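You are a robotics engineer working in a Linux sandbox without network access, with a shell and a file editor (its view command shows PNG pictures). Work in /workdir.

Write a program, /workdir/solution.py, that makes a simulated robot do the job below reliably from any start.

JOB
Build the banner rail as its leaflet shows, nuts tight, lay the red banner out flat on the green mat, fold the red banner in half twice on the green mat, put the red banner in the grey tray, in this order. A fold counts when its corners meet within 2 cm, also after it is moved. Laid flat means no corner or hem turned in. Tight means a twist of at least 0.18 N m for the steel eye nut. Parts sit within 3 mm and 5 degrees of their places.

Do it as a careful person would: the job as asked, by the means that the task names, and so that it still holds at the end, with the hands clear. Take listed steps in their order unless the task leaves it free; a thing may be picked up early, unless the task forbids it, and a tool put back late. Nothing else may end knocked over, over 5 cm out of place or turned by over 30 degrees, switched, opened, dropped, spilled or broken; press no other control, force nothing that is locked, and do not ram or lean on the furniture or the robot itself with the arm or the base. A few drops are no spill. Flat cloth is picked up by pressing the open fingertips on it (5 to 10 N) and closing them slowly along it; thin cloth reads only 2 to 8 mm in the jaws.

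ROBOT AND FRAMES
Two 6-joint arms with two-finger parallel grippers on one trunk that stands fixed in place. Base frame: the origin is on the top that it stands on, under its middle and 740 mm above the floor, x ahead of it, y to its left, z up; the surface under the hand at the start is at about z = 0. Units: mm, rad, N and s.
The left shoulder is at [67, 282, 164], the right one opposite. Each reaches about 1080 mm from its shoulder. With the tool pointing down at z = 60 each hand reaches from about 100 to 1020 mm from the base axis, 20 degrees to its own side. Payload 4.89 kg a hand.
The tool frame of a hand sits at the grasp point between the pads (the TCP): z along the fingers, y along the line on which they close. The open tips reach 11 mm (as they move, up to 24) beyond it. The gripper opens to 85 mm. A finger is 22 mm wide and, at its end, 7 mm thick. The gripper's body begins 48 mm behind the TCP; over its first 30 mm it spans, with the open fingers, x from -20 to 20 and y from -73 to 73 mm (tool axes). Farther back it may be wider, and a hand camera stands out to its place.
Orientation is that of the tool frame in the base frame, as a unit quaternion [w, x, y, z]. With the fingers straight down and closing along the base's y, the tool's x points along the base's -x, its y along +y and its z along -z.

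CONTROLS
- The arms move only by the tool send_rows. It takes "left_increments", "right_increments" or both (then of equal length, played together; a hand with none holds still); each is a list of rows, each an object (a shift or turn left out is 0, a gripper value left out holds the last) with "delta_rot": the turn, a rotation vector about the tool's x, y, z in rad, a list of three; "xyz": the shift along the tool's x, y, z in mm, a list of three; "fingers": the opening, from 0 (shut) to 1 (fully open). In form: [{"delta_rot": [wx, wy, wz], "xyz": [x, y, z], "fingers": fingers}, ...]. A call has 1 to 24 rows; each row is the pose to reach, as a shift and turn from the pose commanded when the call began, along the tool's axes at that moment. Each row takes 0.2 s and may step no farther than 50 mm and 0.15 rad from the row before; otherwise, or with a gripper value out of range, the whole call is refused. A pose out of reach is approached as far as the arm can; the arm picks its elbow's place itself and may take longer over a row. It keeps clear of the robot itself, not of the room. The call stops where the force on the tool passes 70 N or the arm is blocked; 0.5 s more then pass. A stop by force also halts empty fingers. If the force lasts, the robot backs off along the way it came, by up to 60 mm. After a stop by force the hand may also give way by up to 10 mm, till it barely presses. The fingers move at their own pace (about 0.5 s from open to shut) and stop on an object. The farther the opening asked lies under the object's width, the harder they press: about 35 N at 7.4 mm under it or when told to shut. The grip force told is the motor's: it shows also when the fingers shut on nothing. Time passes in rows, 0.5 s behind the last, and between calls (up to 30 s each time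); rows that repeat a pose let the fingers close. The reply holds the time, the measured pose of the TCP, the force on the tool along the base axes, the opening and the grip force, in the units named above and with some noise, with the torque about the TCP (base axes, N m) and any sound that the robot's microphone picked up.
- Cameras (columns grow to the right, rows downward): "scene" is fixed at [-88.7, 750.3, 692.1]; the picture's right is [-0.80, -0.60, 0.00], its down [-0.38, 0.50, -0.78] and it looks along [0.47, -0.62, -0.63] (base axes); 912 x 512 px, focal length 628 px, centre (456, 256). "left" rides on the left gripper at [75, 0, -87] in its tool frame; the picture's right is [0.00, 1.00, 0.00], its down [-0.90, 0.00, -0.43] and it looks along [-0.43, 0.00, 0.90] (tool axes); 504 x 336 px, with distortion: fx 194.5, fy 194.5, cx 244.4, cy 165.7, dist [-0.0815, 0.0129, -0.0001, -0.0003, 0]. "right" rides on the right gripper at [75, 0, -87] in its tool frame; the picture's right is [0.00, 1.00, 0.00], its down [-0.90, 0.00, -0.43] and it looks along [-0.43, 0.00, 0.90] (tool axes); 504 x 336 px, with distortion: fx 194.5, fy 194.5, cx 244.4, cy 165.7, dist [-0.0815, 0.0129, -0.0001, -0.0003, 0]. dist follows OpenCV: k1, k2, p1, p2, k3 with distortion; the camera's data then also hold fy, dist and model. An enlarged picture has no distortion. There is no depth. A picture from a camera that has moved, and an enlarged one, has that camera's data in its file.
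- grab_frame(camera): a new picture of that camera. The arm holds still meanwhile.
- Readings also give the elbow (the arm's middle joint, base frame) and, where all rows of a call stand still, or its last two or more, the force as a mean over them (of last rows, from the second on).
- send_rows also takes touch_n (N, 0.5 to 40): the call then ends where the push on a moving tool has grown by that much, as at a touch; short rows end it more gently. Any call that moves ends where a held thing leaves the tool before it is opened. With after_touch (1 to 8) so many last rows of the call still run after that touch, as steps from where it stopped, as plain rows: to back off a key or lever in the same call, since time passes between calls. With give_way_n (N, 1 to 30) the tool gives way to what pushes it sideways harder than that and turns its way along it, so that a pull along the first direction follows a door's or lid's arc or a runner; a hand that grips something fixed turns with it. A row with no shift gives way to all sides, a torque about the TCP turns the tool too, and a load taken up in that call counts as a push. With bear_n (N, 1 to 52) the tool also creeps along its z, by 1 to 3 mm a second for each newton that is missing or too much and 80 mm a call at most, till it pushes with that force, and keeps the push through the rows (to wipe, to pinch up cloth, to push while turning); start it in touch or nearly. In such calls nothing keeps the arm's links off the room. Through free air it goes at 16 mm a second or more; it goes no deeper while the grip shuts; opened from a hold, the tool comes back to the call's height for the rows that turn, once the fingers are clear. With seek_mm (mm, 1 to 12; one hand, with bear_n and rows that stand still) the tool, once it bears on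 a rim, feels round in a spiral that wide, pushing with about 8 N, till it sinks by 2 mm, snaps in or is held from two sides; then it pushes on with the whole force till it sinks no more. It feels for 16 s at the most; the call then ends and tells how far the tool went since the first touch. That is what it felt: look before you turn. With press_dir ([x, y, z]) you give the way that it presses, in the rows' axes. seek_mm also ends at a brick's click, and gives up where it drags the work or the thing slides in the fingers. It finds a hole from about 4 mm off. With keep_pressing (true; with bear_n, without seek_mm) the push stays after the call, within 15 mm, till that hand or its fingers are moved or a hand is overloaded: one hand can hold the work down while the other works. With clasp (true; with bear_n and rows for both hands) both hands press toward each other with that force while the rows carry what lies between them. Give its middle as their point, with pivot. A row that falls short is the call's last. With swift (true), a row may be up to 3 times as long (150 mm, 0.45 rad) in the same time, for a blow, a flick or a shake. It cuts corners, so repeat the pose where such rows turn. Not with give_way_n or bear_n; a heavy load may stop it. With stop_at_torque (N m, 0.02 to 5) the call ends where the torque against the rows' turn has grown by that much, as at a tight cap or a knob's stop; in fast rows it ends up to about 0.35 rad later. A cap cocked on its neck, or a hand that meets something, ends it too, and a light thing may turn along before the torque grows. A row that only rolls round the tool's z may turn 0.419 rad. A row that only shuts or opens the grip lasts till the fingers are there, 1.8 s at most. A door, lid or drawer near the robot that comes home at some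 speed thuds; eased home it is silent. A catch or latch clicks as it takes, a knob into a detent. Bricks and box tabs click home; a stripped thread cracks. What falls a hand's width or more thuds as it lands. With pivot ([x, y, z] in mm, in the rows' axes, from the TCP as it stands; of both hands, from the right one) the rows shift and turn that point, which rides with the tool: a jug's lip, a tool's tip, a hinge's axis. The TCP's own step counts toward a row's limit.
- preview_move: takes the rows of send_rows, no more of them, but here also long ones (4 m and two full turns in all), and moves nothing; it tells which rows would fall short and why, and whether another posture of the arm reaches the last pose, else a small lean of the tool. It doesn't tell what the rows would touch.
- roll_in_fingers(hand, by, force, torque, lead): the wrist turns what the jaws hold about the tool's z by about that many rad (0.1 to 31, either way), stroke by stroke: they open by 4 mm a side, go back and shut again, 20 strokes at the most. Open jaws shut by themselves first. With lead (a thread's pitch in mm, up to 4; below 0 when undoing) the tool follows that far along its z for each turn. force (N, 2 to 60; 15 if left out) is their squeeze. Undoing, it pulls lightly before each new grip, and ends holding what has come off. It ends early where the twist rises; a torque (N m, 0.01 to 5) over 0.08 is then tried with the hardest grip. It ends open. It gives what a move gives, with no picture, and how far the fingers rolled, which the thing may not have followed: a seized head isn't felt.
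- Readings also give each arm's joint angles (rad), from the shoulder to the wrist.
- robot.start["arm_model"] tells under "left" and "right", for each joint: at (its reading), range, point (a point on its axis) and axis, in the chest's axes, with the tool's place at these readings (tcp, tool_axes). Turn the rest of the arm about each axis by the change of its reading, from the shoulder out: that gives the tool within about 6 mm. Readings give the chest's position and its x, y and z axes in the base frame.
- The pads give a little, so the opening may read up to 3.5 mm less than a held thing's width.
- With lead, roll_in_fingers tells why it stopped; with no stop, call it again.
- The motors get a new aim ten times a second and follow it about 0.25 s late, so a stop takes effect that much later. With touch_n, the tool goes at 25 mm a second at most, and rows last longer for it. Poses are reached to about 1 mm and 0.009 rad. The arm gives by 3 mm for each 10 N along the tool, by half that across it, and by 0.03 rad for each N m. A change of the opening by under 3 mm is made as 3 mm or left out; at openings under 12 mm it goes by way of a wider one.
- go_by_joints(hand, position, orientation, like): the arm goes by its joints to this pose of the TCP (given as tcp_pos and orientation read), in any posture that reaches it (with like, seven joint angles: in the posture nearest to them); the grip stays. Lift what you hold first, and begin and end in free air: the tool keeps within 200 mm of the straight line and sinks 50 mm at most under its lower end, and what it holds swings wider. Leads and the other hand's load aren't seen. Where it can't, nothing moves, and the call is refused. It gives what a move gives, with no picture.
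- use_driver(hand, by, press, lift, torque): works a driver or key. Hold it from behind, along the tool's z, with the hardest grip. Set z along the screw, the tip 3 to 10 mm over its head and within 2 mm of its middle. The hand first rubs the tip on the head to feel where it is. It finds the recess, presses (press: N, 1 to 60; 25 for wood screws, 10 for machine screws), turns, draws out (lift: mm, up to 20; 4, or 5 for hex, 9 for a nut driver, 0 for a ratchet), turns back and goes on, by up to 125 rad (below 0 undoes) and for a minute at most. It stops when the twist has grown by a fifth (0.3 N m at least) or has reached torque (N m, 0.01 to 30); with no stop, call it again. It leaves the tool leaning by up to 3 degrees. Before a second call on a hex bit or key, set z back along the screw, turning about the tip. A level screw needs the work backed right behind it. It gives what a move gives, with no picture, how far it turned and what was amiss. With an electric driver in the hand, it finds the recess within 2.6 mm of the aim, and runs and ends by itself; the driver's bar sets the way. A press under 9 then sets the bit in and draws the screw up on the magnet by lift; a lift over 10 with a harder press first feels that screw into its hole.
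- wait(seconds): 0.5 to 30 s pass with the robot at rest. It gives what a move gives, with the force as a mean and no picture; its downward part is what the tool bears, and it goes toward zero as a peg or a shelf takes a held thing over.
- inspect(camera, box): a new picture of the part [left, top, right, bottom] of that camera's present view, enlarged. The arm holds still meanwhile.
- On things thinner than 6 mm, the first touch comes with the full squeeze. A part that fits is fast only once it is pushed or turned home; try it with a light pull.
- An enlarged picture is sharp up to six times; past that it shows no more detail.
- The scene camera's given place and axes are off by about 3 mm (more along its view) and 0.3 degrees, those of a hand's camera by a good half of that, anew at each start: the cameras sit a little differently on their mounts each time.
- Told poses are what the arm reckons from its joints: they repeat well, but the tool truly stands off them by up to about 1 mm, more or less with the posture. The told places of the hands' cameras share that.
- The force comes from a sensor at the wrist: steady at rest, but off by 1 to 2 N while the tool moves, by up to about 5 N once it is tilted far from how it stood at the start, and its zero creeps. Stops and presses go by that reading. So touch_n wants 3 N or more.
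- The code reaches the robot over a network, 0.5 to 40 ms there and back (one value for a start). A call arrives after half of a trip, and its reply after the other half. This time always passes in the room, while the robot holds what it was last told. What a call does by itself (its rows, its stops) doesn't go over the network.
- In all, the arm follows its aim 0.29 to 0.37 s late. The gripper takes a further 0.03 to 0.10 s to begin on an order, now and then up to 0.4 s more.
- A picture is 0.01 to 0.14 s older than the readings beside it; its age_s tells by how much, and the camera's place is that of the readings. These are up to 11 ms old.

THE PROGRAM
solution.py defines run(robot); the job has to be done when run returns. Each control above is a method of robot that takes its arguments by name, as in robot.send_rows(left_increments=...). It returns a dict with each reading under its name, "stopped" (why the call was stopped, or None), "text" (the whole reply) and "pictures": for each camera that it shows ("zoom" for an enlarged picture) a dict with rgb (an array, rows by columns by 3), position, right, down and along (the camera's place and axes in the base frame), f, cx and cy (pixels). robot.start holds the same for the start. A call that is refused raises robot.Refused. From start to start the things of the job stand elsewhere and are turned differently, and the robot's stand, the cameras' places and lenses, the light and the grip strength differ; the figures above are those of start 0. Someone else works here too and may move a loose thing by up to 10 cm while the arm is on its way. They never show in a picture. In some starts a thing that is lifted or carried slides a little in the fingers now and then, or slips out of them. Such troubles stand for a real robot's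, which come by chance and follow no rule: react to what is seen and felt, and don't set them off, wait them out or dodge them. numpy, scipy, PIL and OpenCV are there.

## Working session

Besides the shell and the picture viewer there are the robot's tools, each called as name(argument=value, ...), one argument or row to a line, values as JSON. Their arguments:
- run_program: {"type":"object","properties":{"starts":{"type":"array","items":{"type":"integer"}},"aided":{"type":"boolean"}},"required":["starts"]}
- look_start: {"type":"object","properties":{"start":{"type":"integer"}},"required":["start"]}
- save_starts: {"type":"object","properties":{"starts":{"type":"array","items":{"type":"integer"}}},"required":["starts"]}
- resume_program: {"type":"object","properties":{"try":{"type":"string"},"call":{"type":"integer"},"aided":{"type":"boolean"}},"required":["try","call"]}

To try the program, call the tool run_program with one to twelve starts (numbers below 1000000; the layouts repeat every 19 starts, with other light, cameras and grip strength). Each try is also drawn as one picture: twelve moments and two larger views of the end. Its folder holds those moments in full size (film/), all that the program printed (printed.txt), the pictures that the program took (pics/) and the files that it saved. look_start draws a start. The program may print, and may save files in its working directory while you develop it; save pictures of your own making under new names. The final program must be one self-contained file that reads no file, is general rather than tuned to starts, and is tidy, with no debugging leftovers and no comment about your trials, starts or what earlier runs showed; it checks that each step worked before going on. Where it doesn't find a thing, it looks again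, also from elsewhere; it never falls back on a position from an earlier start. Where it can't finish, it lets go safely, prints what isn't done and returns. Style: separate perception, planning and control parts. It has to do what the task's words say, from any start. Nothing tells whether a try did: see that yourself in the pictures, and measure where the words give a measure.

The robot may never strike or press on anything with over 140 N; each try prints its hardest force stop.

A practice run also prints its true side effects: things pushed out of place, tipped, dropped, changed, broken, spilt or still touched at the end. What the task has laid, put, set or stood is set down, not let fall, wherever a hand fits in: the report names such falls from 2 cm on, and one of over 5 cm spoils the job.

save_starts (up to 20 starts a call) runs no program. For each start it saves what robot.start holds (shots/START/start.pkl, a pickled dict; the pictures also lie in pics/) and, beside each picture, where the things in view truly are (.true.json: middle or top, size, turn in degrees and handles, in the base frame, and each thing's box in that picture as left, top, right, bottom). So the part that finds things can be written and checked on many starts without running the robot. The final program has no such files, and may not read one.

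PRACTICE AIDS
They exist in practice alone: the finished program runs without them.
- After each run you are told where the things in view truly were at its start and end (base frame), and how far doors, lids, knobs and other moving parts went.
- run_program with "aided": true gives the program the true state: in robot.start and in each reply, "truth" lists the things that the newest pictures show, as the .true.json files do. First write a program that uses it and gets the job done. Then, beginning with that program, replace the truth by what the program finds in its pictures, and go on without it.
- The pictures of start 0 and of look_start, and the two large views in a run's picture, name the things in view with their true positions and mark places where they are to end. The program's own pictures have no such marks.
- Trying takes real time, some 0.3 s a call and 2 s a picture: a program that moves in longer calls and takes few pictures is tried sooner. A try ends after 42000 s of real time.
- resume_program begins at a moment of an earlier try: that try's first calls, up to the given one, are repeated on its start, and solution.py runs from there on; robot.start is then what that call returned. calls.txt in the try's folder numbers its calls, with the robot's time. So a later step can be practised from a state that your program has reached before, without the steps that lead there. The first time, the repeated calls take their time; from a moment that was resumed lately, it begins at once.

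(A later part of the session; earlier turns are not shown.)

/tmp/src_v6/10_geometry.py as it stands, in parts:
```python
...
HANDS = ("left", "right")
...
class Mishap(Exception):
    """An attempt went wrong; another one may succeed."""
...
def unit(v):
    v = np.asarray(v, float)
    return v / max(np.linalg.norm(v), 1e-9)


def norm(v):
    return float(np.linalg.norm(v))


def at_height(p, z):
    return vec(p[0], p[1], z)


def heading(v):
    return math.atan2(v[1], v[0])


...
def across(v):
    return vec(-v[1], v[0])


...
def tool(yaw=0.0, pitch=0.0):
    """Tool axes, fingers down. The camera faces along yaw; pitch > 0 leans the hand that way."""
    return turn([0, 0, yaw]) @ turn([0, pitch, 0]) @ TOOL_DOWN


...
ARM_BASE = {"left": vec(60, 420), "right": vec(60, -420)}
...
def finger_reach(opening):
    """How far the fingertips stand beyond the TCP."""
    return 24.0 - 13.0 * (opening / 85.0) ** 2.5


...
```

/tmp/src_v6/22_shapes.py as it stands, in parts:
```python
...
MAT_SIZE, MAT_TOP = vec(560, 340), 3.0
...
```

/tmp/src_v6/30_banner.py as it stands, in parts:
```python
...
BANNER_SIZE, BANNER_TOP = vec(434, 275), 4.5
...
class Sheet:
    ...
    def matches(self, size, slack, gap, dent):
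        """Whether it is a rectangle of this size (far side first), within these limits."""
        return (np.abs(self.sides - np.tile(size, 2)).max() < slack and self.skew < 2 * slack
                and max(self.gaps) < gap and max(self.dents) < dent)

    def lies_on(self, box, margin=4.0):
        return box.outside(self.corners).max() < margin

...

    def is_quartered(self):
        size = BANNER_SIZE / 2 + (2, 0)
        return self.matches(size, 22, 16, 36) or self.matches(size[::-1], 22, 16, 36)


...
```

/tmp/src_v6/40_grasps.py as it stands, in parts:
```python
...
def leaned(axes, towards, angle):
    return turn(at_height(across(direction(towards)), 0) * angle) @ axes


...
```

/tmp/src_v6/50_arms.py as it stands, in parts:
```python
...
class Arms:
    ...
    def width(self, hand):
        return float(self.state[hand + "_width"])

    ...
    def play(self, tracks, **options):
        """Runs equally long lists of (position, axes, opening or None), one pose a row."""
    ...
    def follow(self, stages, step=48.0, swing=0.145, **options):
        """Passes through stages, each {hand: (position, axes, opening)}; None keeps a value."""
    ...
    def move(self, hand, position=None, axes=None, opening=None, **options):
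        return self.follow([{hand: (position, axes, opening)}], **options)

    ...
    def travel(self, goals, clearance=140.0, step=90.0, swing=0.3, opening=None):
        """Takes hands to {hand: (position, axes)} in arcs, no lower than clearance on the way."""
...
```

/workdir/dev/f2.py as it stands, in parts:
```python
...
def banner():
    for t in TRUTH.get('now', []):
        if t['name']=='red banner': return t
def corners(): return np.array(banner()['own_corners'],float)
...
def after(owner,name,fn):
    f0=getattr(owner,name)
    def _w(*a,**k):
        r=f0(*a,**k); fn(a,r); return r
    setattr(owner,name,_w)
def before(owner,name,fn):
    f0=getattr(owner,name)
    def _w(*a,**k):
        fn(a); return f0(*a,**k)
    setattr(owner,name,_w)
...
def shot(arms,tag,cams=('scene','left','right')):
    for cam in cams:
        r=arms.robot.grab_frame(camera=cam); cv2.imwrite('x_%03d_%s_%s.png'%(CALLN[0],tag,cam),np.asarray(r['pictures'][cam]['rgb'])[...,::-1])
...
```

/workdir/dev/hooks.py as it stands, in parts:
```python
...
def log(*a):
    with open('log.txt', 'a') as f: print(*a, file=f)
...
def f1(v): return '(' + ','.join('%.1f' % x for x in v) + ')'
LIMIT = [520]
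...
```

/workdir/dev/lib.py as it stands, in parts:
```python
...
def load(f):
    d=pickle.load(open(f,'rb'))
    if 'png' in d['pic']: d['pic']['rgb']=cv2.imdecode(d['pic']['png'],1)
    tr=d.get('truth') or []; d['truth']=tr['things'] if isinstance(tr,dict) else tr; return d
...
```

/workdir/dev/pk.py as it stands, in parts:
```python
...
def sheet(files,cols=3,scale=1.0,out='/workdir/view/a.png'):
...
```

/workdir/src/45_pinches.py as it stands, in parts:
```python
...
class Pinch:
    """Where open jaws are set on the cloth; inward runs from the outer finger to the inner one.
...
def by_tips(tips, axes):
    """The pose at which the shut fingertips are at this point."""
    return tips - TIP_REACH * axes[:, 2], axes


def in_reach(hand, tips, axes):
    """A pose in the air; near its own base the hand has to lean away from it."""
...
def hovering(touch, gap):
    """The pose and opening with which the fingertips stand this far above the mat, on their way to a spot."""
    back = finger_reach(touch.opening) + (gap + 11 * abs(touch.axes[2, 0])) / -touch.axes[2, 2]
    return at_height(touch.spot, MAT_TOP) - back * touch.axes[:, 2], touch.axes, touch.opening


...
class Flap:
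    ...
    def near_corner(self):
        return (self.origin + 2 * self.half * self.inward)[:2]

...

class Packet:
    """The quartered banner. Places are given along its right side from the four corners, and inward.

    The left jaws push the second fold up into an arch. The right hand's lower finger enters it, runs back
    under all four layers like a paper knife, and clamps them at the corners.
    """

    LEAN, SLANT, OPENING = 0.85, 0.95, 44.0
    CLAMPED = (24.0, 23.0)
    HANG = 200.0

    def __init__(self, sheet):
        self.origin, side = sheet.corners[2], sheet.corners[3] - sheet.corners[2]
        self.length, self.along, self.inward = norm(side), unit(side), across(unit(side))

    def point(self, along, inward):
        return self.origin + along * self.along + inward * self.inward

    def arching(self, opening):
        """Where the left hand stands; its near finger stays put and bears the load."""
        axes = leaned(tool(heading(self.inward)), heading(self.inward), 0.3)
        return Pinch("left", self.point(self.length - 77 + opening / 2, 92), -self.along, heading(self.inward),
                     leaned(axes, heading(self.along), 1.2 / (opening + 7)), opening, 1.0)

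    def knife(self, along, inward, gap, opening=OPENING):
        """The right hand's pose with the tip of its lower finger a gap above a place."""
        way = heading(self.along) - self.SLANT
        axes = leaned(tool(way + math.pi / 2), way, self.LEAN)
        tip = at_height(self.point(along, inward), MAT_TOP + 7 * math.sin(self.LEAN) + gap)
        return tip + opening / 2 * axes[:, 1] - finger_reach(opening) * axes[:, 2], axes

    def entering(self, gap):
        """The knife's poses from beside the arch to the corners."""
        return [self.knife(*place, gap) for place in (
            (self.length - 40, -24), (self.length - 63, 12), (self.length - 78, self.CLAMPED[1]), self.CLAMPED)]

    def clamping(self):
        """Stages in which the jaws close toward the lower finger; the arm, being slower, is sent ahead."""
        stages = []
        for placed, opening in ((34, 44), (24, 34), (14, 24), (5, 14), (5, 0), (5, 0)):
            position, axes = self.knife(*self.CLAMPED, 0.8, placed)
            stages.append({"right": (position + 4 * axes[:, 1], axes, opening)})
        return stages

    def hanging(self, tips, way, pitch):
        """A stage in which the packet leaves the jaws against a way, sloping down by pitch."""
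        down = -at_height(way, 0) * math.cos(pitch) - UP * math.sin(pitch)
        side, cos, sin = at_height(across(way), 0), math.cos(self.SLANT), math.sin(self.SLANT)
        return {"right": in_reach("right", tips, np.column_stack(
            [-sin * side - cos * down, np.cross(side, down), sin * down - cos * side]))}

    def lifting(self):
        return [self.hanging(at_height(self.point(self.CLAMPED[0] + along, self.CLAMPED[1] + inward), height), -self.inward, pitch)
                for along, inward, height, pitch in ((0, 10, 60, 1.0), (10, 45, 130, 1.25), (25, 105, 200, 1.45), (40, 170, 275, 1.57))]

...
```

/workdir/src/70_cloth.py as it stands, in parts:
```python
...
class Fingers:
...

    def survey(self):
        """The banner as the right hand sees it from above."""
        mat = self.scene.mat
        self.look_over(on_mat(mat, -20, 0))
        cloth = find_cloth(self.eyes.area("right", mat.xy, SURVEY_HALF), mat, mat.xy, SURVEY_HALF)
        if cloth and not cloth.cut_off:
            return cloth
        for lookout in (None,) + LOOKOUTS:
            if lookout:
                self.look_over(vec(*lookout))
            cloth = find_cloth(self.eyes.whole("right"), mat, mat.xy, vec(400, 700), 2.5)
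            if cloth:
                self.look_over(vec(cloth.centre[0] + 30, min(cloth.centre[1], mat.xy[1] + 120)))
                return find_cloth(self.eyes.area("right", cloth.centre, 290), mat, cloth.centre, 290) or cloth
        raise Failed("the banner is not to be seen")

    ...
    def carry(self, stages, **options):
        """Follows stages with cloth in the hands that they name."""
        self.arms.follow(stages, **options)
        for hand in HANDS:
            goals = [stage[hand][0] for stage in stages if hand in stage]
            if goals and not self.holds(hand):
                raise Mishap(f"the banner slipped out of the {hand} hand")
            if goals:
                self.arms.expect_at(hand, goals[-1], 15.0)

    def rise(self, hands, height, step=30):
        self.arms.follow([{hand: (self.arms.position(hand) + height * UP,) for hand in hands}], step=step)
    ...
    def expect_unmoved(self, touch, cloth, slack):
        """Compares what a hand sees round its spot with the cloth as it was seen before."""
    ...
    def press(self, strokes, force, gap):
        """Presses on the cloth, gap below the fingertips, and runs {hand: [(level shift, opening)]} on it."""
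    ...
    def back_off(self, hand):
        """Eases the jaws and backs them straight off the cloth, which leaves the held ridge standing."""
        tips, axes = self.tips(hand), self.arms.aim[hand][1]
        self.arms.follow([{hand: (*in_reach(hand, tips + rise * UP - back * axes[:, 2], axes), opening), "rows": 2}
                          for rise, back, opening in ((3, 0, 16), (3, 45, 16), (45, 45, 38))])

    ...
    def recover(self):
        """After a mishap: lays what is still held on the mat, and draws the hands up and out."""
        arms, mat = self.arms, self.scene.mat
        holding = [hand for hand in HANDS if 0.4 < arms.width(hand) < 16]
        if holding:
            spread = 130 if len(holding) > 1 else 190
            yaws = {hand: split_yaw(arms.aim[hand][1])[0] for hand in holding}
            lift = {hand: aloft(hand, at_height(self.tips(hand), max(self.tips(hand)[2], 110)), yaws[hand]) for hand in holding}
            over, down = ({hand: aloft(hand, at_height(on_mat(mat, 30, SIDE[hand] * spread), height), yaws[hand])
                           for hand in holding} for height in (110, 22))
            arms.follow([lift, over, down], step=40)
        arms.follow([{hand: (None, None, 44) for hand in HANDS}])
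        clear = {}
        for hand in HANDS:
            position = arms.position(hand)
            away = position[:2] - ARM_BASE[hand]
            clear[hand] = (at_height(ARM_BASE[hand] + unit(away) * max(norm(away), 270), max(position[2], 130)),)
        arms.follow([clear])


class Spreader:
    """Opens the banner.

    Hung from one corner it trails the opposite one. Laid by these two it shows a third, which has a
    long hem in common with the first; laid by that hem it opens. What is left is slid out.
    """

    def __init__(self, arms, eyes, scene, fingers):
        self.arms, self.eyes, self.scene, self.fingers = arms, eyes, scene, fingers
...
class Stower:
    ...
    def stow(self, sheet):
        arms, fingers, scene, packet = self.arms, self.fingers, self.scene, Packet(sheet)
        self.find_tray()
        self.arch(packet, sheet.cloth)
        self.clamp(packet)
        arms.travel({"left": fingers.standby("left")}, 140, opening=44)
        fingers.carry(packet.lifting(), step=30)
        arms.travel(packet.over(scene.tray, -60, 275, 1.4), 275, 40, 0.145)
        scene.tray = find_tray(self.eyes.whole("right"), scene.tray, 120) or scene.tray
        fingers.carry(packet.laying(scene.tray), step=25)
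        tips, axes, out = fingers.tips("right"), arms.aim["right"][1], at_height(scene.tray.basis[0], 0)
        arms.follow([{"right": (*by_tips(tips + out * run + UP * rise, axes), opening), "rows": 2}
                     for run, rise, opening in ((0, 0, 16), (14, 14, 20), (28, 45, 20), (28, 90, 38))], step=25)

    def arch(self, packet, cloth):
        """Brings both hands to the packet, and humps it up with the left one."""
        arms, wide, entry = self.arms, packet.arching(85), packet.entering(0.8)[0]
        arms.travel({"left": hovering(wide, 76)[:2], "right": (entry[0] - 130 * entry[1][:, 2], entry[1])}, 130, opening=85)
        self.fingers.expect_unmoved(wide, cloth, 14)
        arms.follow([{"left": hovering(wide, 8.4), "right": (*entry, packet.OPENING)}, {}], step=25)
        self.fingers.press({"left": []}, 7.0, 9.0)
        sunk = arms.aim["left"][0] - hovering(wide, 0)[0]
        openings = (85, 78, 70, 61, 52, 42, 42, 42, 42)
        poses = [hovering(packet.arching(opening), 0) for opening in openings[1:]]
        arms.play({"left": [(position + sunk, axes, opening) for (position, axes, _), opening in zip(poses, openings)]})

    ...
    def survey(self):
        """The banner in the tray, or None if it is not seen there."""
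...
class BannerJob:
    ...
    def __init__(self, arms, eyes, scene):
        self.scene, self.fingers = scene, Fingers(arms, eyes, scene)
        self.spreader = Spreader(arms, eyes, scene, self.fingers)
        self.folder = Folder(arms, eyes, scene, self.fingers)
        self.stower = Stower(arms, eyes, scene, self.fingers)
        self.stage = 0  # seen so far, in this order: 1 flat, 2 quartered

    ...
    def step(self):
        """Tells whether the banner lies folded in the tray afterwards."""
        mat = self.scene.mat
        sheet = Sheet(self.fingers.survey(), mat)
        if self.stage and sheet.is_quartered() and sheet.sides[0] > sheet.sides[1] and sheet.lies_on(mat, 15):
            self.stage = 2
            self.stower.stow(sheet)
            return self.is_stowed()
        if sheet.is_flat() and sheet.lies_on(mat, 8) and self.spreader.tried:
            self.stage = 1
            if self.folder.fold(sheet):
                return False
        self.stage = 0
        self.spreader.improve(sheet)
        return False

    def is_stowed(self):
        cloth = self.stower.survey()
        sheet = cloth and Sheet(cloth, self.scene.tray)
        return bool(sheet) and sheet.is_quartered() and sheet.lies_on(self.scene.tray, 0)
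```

View /workdir/view/a.png

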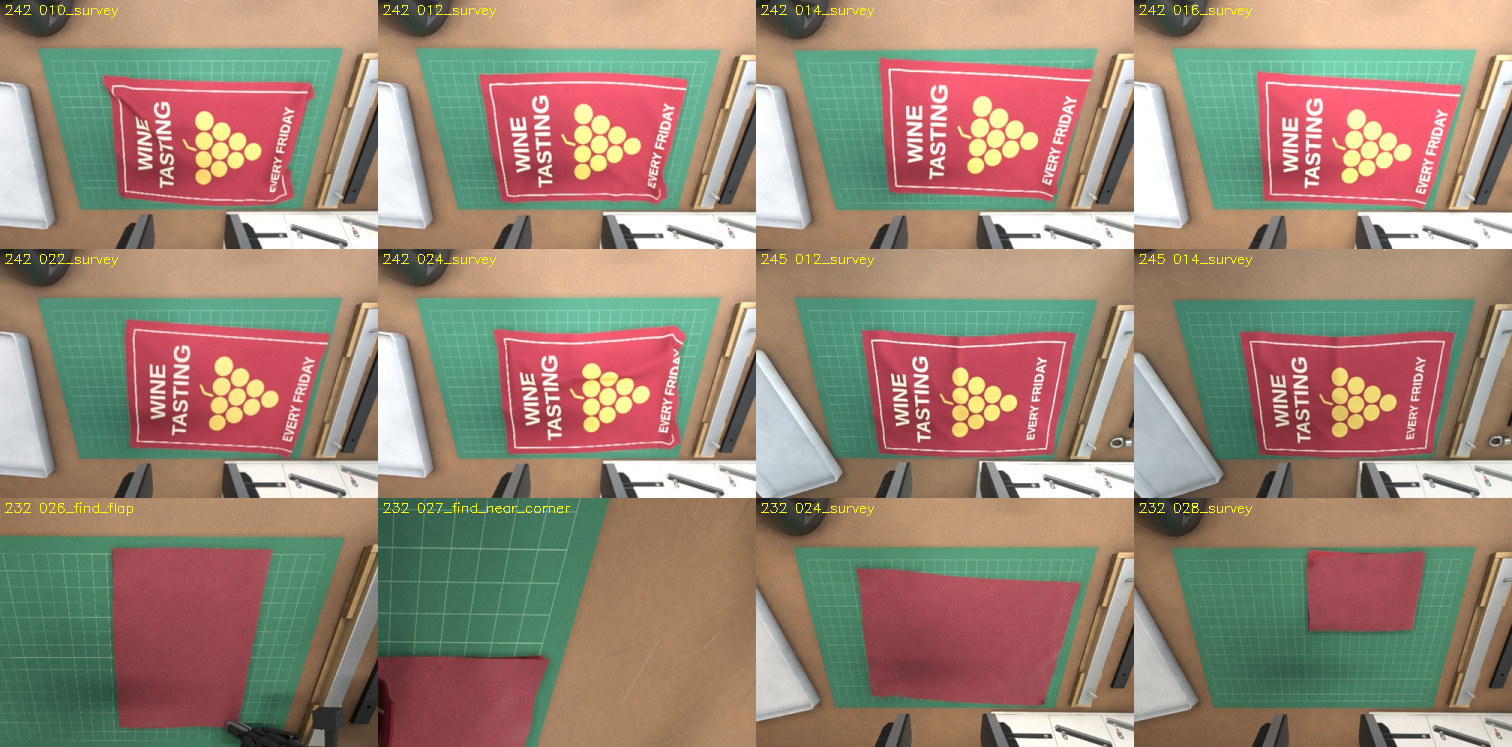

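```bash
cd /workdir && python - <<'E'
p='src/45_pinches.py'; s=open(p).read()
a=s.index('class Packet:'); b=s.index('    def hanging(self')
s=s[:a]+'''class Packet:
    """The quartered banner. Places are given along its right side from the four corners, and inward.

    The left hand pinches the second fold and raises it. The right hand's lower finger goes in beneath,
    runs back under all four layers like a paper knife, and clamps them at the corners.
    """

    LEAN, SLANT, OPENING = 0.85, 0.95, 56.0
    CLAMPED, PINCHED = (24.0, 23.0), (55.0, 85.0)
    HANG = 200.0

    def __init__(self, sheet):
        self.origin, side = sheet.corners[2], sheet.corners[3] - sheet.corners[2]
        self.along, self.inward, self.foot = unit(side), across(unit(side)), norm(side) - self.PINCHED[0]

    def point(self, along, inward):
        return self.origin + along * self.along + inward * self.inward

    def pinch(self, share=0.0):
        """The left jaws astride the fold, shut by a share; the finger on the cloth stays put and bears the load."""
        opening = (1 - share) * (self.PINCHED[0] + 12)
        axes = leaned(leaned(tool(heading(self.inward)), heading(self.inward), 0.3), heading(self.along), 1.2 / (opening + 7))
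        return Pinch("left", self.point(self.foot + opening / 2, self.PINCHED[1]), -self.along, heading(self.inward), axes, opening, 1.0)

    def raised(self):
        axes = leaned(leaned(self.pinch(1).axes, heading(self.inward), 0.2), heading(self.along), 0.3)
        return by_tips(at_height(self.point(self.foot - 3, self.PINCHED[1]), 30), axes)

    def knife(self, along, inward, gap=0.8, opening=OPENING):
        """The right hand's pose with the tip of its lower finger a gap above a place."""
        way = heading(self.along) - self.SLANT
        axes = leaned(tool(way + math.pi / 2), way, self.LEAN)
        tip = at_height(self.point(along, inward), MAT_TOP + 7 * math.sin(self.LEAN) + gap)
        return tip + opening / 2 * axes[:, 1] - finger_reach(opening) * axes[:, 2], axes

    def entering(self):
        """The knife's poses from beside the raised fold to the corners."""
        return [self.knife(*place) for place in (
            (self.foot + 32, -42), (self.foot, 12), (self.foot - 15, self.CLAMPED[1] + 3), self.CLAMPED)]

    def clamping(self):
        """Stages in which the jaws close toward the lower finger; the arm, being slower, is sent ahead."""
        openings = (self.OPENING, 45, 34, 24, 14, 0, 0, 0)
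        poses = [self.knife(*self.CLAMPED, 0.8, max(opening, 5)) for opening in openings[1:]]
        return [{"right": (position + 4 * axes[:, 1], axes, opening)} for (position, axes), opening in zip(poses, openings)]

'''+s[b:]
open(p,'w').write(s)
p='src/70_cloth.py'; s=open(p).read()
a=s.index('    def arch(self, packet'); b=s.index('    def survey(self):',a)
s=s[:a]+'''    def raise_fold(self, packet, cloth):
        """Brings both hands to the packet, and raises its second fold with the left one."""
        arms, wide, (position, axes) = self.arms, packet.pinch(), packet.entering()[0]
        arms.travel({"left": hovering(wide, 76)[:2], "right": (position - 110 * axes[:, 2], axes)}, 130, opening=wide.opening)
        self.fingers.expect_unmoved(wide, cloth, 14)
        arms.follow([{"left": hovering(wide, 8.4), "right": (position, axes, packet.OPENING)}, {}], step=25)
        self.fingers.press({"left": []}, 7.0, 9.0)
        sunk = arms.aim["left"][0] - hovering(wide, 0)[0]
        poses = [hovering(packet.pinch(share), 0) for share in (0, 0.12, 0.26, 0.42, 0.58, 0.74, 0.9, 1, 1, 1)]
        arms.play({"left": [(position + sunk, axes, opening) for (position, axes, _), (_, _, opening) in zip(poses[1:], poses)]})
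        self.fingers.carry([{"left": packet.raised()}], step=8, swing=0.1)

    def clamp(self, packet):
        arms = self.arms
        arms.follow([{"right": pose} for pose in packet.entering()[1:]], step=8)
        arms.follow(packet.clamping())
        self.fingers.back_off("left")
        if arms.width("right") < 3.6:
            position, axes = packet.knife(*packet.CLAMPED, 2)
            arms.follow([{"right": (position, axes, packet.OPENING), "rows": 3}, {"right": (position - 70 * axes[:, 2],)}], step=25)
            raise Mishap("the right hand did not get all four layers")

'''+s[b:]
s=s.replace('self.arch(packet, sheet.cloth)','self.raise_fold(packet, sheet.cloth)')
a=s.index('        clear = {}\n'); b=s.index('class Spreader:')
s=s[:a]+'''        for hand in HANDS:
            tips = self.tips(hand)
            away = tips[:2] - ARM_BASE[hand]
            clear = at_height(ARM_BASE[hand] + unit(away) * max(norm(away), 270), max(tips[2], 110))
            arms.move(hand, *in_reach(hand, clear, arms.aim[hand][1]))


'''+s[b:]
open(p,'w').write(s)
E
cat > dev/v3.py <<'E'
def variants(robot):
    p=robot.start['right_tcp_pos']; k=int(round(p[0]*10)*7+round(p[2]*10)*3+round(p[1]*10))%2
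    Packet.PINCHED=((55.,85.),(40.,85.))[k]
    log('   = VAR%d'%k)
after(Folder,'find_near_corner',lambda a,r:log('   = near',f1(r),'drift',f1(r-a[1].near_corner())))
after(Stower,'clamp',lambda a,r:(log('   = WID%.1f'%a[0].arms.width('right')),shot(a[0].arms,'clamped',('right',))))
after(Stower,'raise_fold',lambda a,r:(log('   = LW%.1f'%a[0].arms.width('left')),shot(a[0].arms,'arch',('right',))))
before(Packet,'clamping',lambda a:shot(TRUTH['arms'],'under',('right',)))
before(Stower,'stow',lambda a:TRUTH.__setitem__('arms',a[0].arms))
def _end(a,r): log('   = STOWED',r); raise SystemError('end')
after(BannerJob,'is_stowed',_end)
def _late(a):
    if a[0].arms.state['time_s']>100: raise SystemError('late')
before(Spreader,'improve',_late)
LIMIT[0]=205
E
dev/build.sh f2 v3 && NEAR=20 python dev/mock.py 322 -150 7; grep -v pic /tmp/mock/log.txt | head -30 | cut -c1-170; sed -i 's/        self.stage = 0  # seen/        self.stage = 0  # seen/' src/70_cloth.py;  NEAR=60 python dev/mock.py 322 -150 5; awk '/= STOW/{f=1} f' /tmp/mock/log.txt | grep -v pic | head -24 | cut -c1-170
```

```text
   = VAR1
3 1.3 go<run  l(400.0,400.0,330.0) F(0.0,0.0,0.0) T0.00 j0.00 w85.0 r(345.1,0.4,440.0) F(0.0,0.0,0.0) T0.00 j0.00 w85.0 
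mat [box (323.0,-151.0) 90.0 (560.0,340.0)] tray [box (422.5,-589.4) -4.0 (322.0,222.0)]
5 2.4 look_over<survey  l(353.0,289.0,280.0) F(0.0,0.0,0.0) T0.00 j0.00 w44.0 r(302.9,-150.6,370.0) F(0.0,0.0,0.0) T0.00 j0.00 w44.0 
   = STEP survey area 0.24
   = sheet sides (210.0,136.5,210.0,136.5) gaps (2.5,1.7,1.5,1.7) dents (0.0,0.0,0.0,0.0) skew 0 (302.0,38.0) (165.5,38.0) (165.5,-172.0) (302.0,-172.0)
   = pinch [r (174.0,-132.0) in90 yaw0.00]
7 3.9 come_over<come_down  l(353.0,289.0,280.0) F(0.0,0.0,0.0) T0.00 j0.00 w44.0 r(173.9,-131.6,100.5) F(0.0,0.0,0.0) T0.00 j0.00 w44.0 
9 5.0 come_down<pinch  r(173.9,-131.7,38.5) F(0.0,0.0,0.0) T0.00 j0.00 w44.0 
10 7.9 press<pinch bear_n=7 r(174.0,-109.7,27.0) F(0.0,0.0,0.0) T0.00 j0.00 w3.4 
11 8.8 rise<pinch  r(173.9,-109.4,52.0) F(0.0,0.0,0.0) T0.00 j0.00 w3.4 
   = COR
12 12.5 carry<draw_out  r(323.1,69.1,514.0) F(0.0,0.0,0.0) T0.00 j0.00 w3.4 
13 16.0 carry<draw_out  r(324.3,-390.8,99.0) F(0.0,0.0,0.0) T0.00 j0.00 w3.4 
14 17.5 look_from_left<take_opposite_corner  l(298.0,-31.0,310.0) F(0.0,0.0,0.0) T0.00 j0.00 w44.0 
   = tips (302.0,37.0) k2.4 d434 (165.5,-171.5) k2.4 d279 (165.5,37.0) k2.4 d462 (302.0,-171.5) k2.4 d232
   = pinch [l (174.0,-3.0) in-90 yaw0.00]
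16 18.8 come_over<come_down  l(174.0,-3.0,100.5) F(0.0,0.0,0.0) T0.00 j0.00 w44.0 
18 19.9 come_down<pinch  l(174.0,-3.0,33.5) F(0.0,0.0,0.0) T0.00 j0.00 w44.0 
19 22.4 press<pinch bear_n=7 l(174.0,-25.0,27.0) F(0.0,0.0,0.0) T0.00 j0.00 w3.4 
20 23.3 rise<pinch  l(174.0,-25.0,52.0) F(0.0,0.0,0.0) T0.00 j0.00 w3.4 
   = OPP
21 25.8 carry<lay  l(173.0,48.0,284.0) F(0.0,0.0,0.0) T0.00 j0.00 w3.4 r(184.1,-342.9,280.1) F(0.0,0.0,0.0) T0.00 j0.00 w3.4 
22 26.9 carry<tauten  l(173.0,58.0,284.0) F(0.0,0.0,0.0) T0.00 j0.00 w3.4 r(184.9,-353.5,279.8) F(0.0,0.0,0.0) T0.00 j0.00 w3.4 
23 28.0 carry<tauten  l(173.0,68.0,284.0) F(0.0,0.0,0.0) T0.00 j0.00 w3.4 r(185.7,-364.3,279.5) F(0.0,0.0,0.0) T0.00 j0.00 w3.4 
24 29.1 carry<tauten  l(173.0,69.0,284.0) F(0.0,0.0,0.0) T0.00 j0.00 w3.4 r(186.1,-365.3,279.3) F(0.0,0.0,0.0) T0.00 j0.00 w3.4 
25 32.4 carry<lay  l(453.4,45.2,36.4) F(0.0,0.0,0.0) T0.00 j0.00 w3.4 r(443.0,-351.0,34.0) F(0.0,0.0,0.0) T0.00 j0.00 w3.4 
26 34.7 press<unpinch bear_n=5 l(462.0,86.8,24.3) F(0.0,0.0,0.0) T0.00 j0.00 w44.0 
27 35.6 rise<unpinch  l(462.0,86.8,84.3) F(0.0,0.0,0.0) T0.00 j0.00 w44.0 
28 37.1 look_from_left<take_next_corner  l(298.0,-31.0,310.0) F(0.0,0.0,0.0) T0.00 j0.00 w44.0 
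   = STOW
39 55.7 look_over<find_tray  l(353.0,289.0,280.0) F(0.0,0.0,0.0) T0.00 j0.00 w44.0 r(462.5,-589.4,340.0) F(0.0,0.0,0.0) T0.00 j0.00 w44.0 
41 57.6 raise_fold<stow  l(290.0,-56.5,101.5) F(0.0,0.0,0.0) T0.00 j0.00 w52.0 r(339.8,-278.1,115.5) F(0.0,0.0,0.0) T0.00 j0.00 w52.0 
   WARN {'near': (40, 4, [288, -77, 33, 291, -210, 42])}
43 59.3 raise_fold<stow  l(288.6,-77.4,33.9) F(0.0,0.0,0.0) T0.00 j0.00 w52.0 r(291.7,-210.8,42.9) F(0.0,0.0,0.0) T0.00 j0.00 w56.0 
   WARN {'near': (40, 0, [288, -77, 33, 291, -210, 42])}
44 61.0 press<raise_fold bear_n=7 l(288.5,-79.9,25.9) F(0.0,0.0,0.0) T0.00 j0.00 w52.0 
   WARN {'near': (36, 2, [277, -79, 28, 291, -210, 42])}
45 63.3 raise_fold<stow  l(266.5,-78.8,29.2) F(0.0,0.0,0.0) T0.00 j0.00 w0.0 
   WARN {'near': (44, 0, [267, -77, 34, 291, -210, 42])}
46 64.6 carry<raise_fold  l(268.9,-75.6,48.7) F(0.0,0.0,0.0) T0.00 j0.00 w0.0 
   PRINT trying again: the banner slipped out of the left hand
47 65.3 recover<do  l(268.9,-75.6,48.7) F(0.0,0.0,0.0) T0.00 j0.00 w44.0 r(291.7,-210.8,42.9) F(0.0,0.0,0.0) T0.00 j0.00 w44.0 
48 66.2 recover<do  l(268.9,-75.6,128.7) F(0.0,0.0,0.0) T0.00 j0.00 w44.0 
49 67.1 recover<do  r(291.7,-210.8,125.8) F(0.0,0.0,0.0) T0.00 j0.00 w44.0 
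50 69.0 look_over<survey  l(353.0,289.0,280.0) F(0.0,0.0,0.0) T0.00 j0.00 w44.0 r(268.3,-338.9,253.3) F(0.0,0.0,0.0) T0.00 j0.00 w44.0 
51 70.3 look_over<survey  l(353.0,289.0,280.0) F(0.0,0.0,0.0) T0.00 j0.00 w44.0 r(303.0,-151.0,370.0) F(0.0,0.0,0.0) T0.00 j0.00 w44.0 
   = STEP survey area 0.24
   = sheet sides (210.0,136.5,210.0,136.5) gaps (1.8,1.5,1.6,1.7) dents (0.0,0.0,0.0,0.0) skew 0 (302.0,38.0) (165.5,38.0) (165.5,-172.0) (302.0,-172.0)
   = STOW
53 72.2 look_over<find_tray  l(353.0,289.0,280.0) F(0.0,0.0,0.0) T0.00 j0.00 w44.0 r(462.8,-589.6,340.0) F(0.0,0.0,0.0) T0.00 j0.00 w44.0 
55 74.1 raise_fold<stow  l(290.0,-56.5,101.5) F(0.0,0.0,0.0) T0.00 j0.00 w52.0 r(339.8,-278.1,115.5) F(0.0,0.0,0.0) T0.00 j0.00 w52.0 
   WARN {'near': (40, 4, [288, -77, 33, 291, -210, 42])}
57 75.8 raise_fold<stow  l(288.6,-77.4,33.9) F(0.0,0.0,0.0) T0.00 j0.00 w52.0 r(291.7,-210.8,42.9) F(0.0,0.0,0.0) T0.00 j0.00 w56.0 
```

```bash
cd /workdir && python - <<'E'
p='src/30_banner.py'; s=open(p).read()
s=s.replace('''    def is_quartered(self):
        size = BANNER_SIZE / 2 + (2, 0)
        return self.matches(size, 22, 16, 36) or self.matches(size[::-1], 22, 16, 36)
''','''    def is_quartered(self, slack):
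        return self.matches(BANNER_SIZE / 2 + (2, 0), slack, 16, 36)
''')
open(p,'w').write(s)
p='src/70_cloth.py'; s=open(p).read()
s=s.replace('sheet.is_quartered() and sheet.sides[0] > sheet.sides[1] and sheet','sheet.is_quartered(22) and sheet').replace('sheet.is_quartered() and sheet.lies_on(self.scene.tray','sheet.is_quartered(36) and sheet.lies_on(self.scene.tray')
open(p,'w').write(s)
E
dev/build.sh f2 v3; grep -n is_quartered solution.py
```

```text
779:    def is_quartered(self, slack):
2559:        if self.stage and sheet.is_quartered(22) and sheet.lies_on(mat, 15):
2574:        return bool(sheet) and sheet.is_quartered(36) and sheet.lies_on(self.scene.tray, 0)
```

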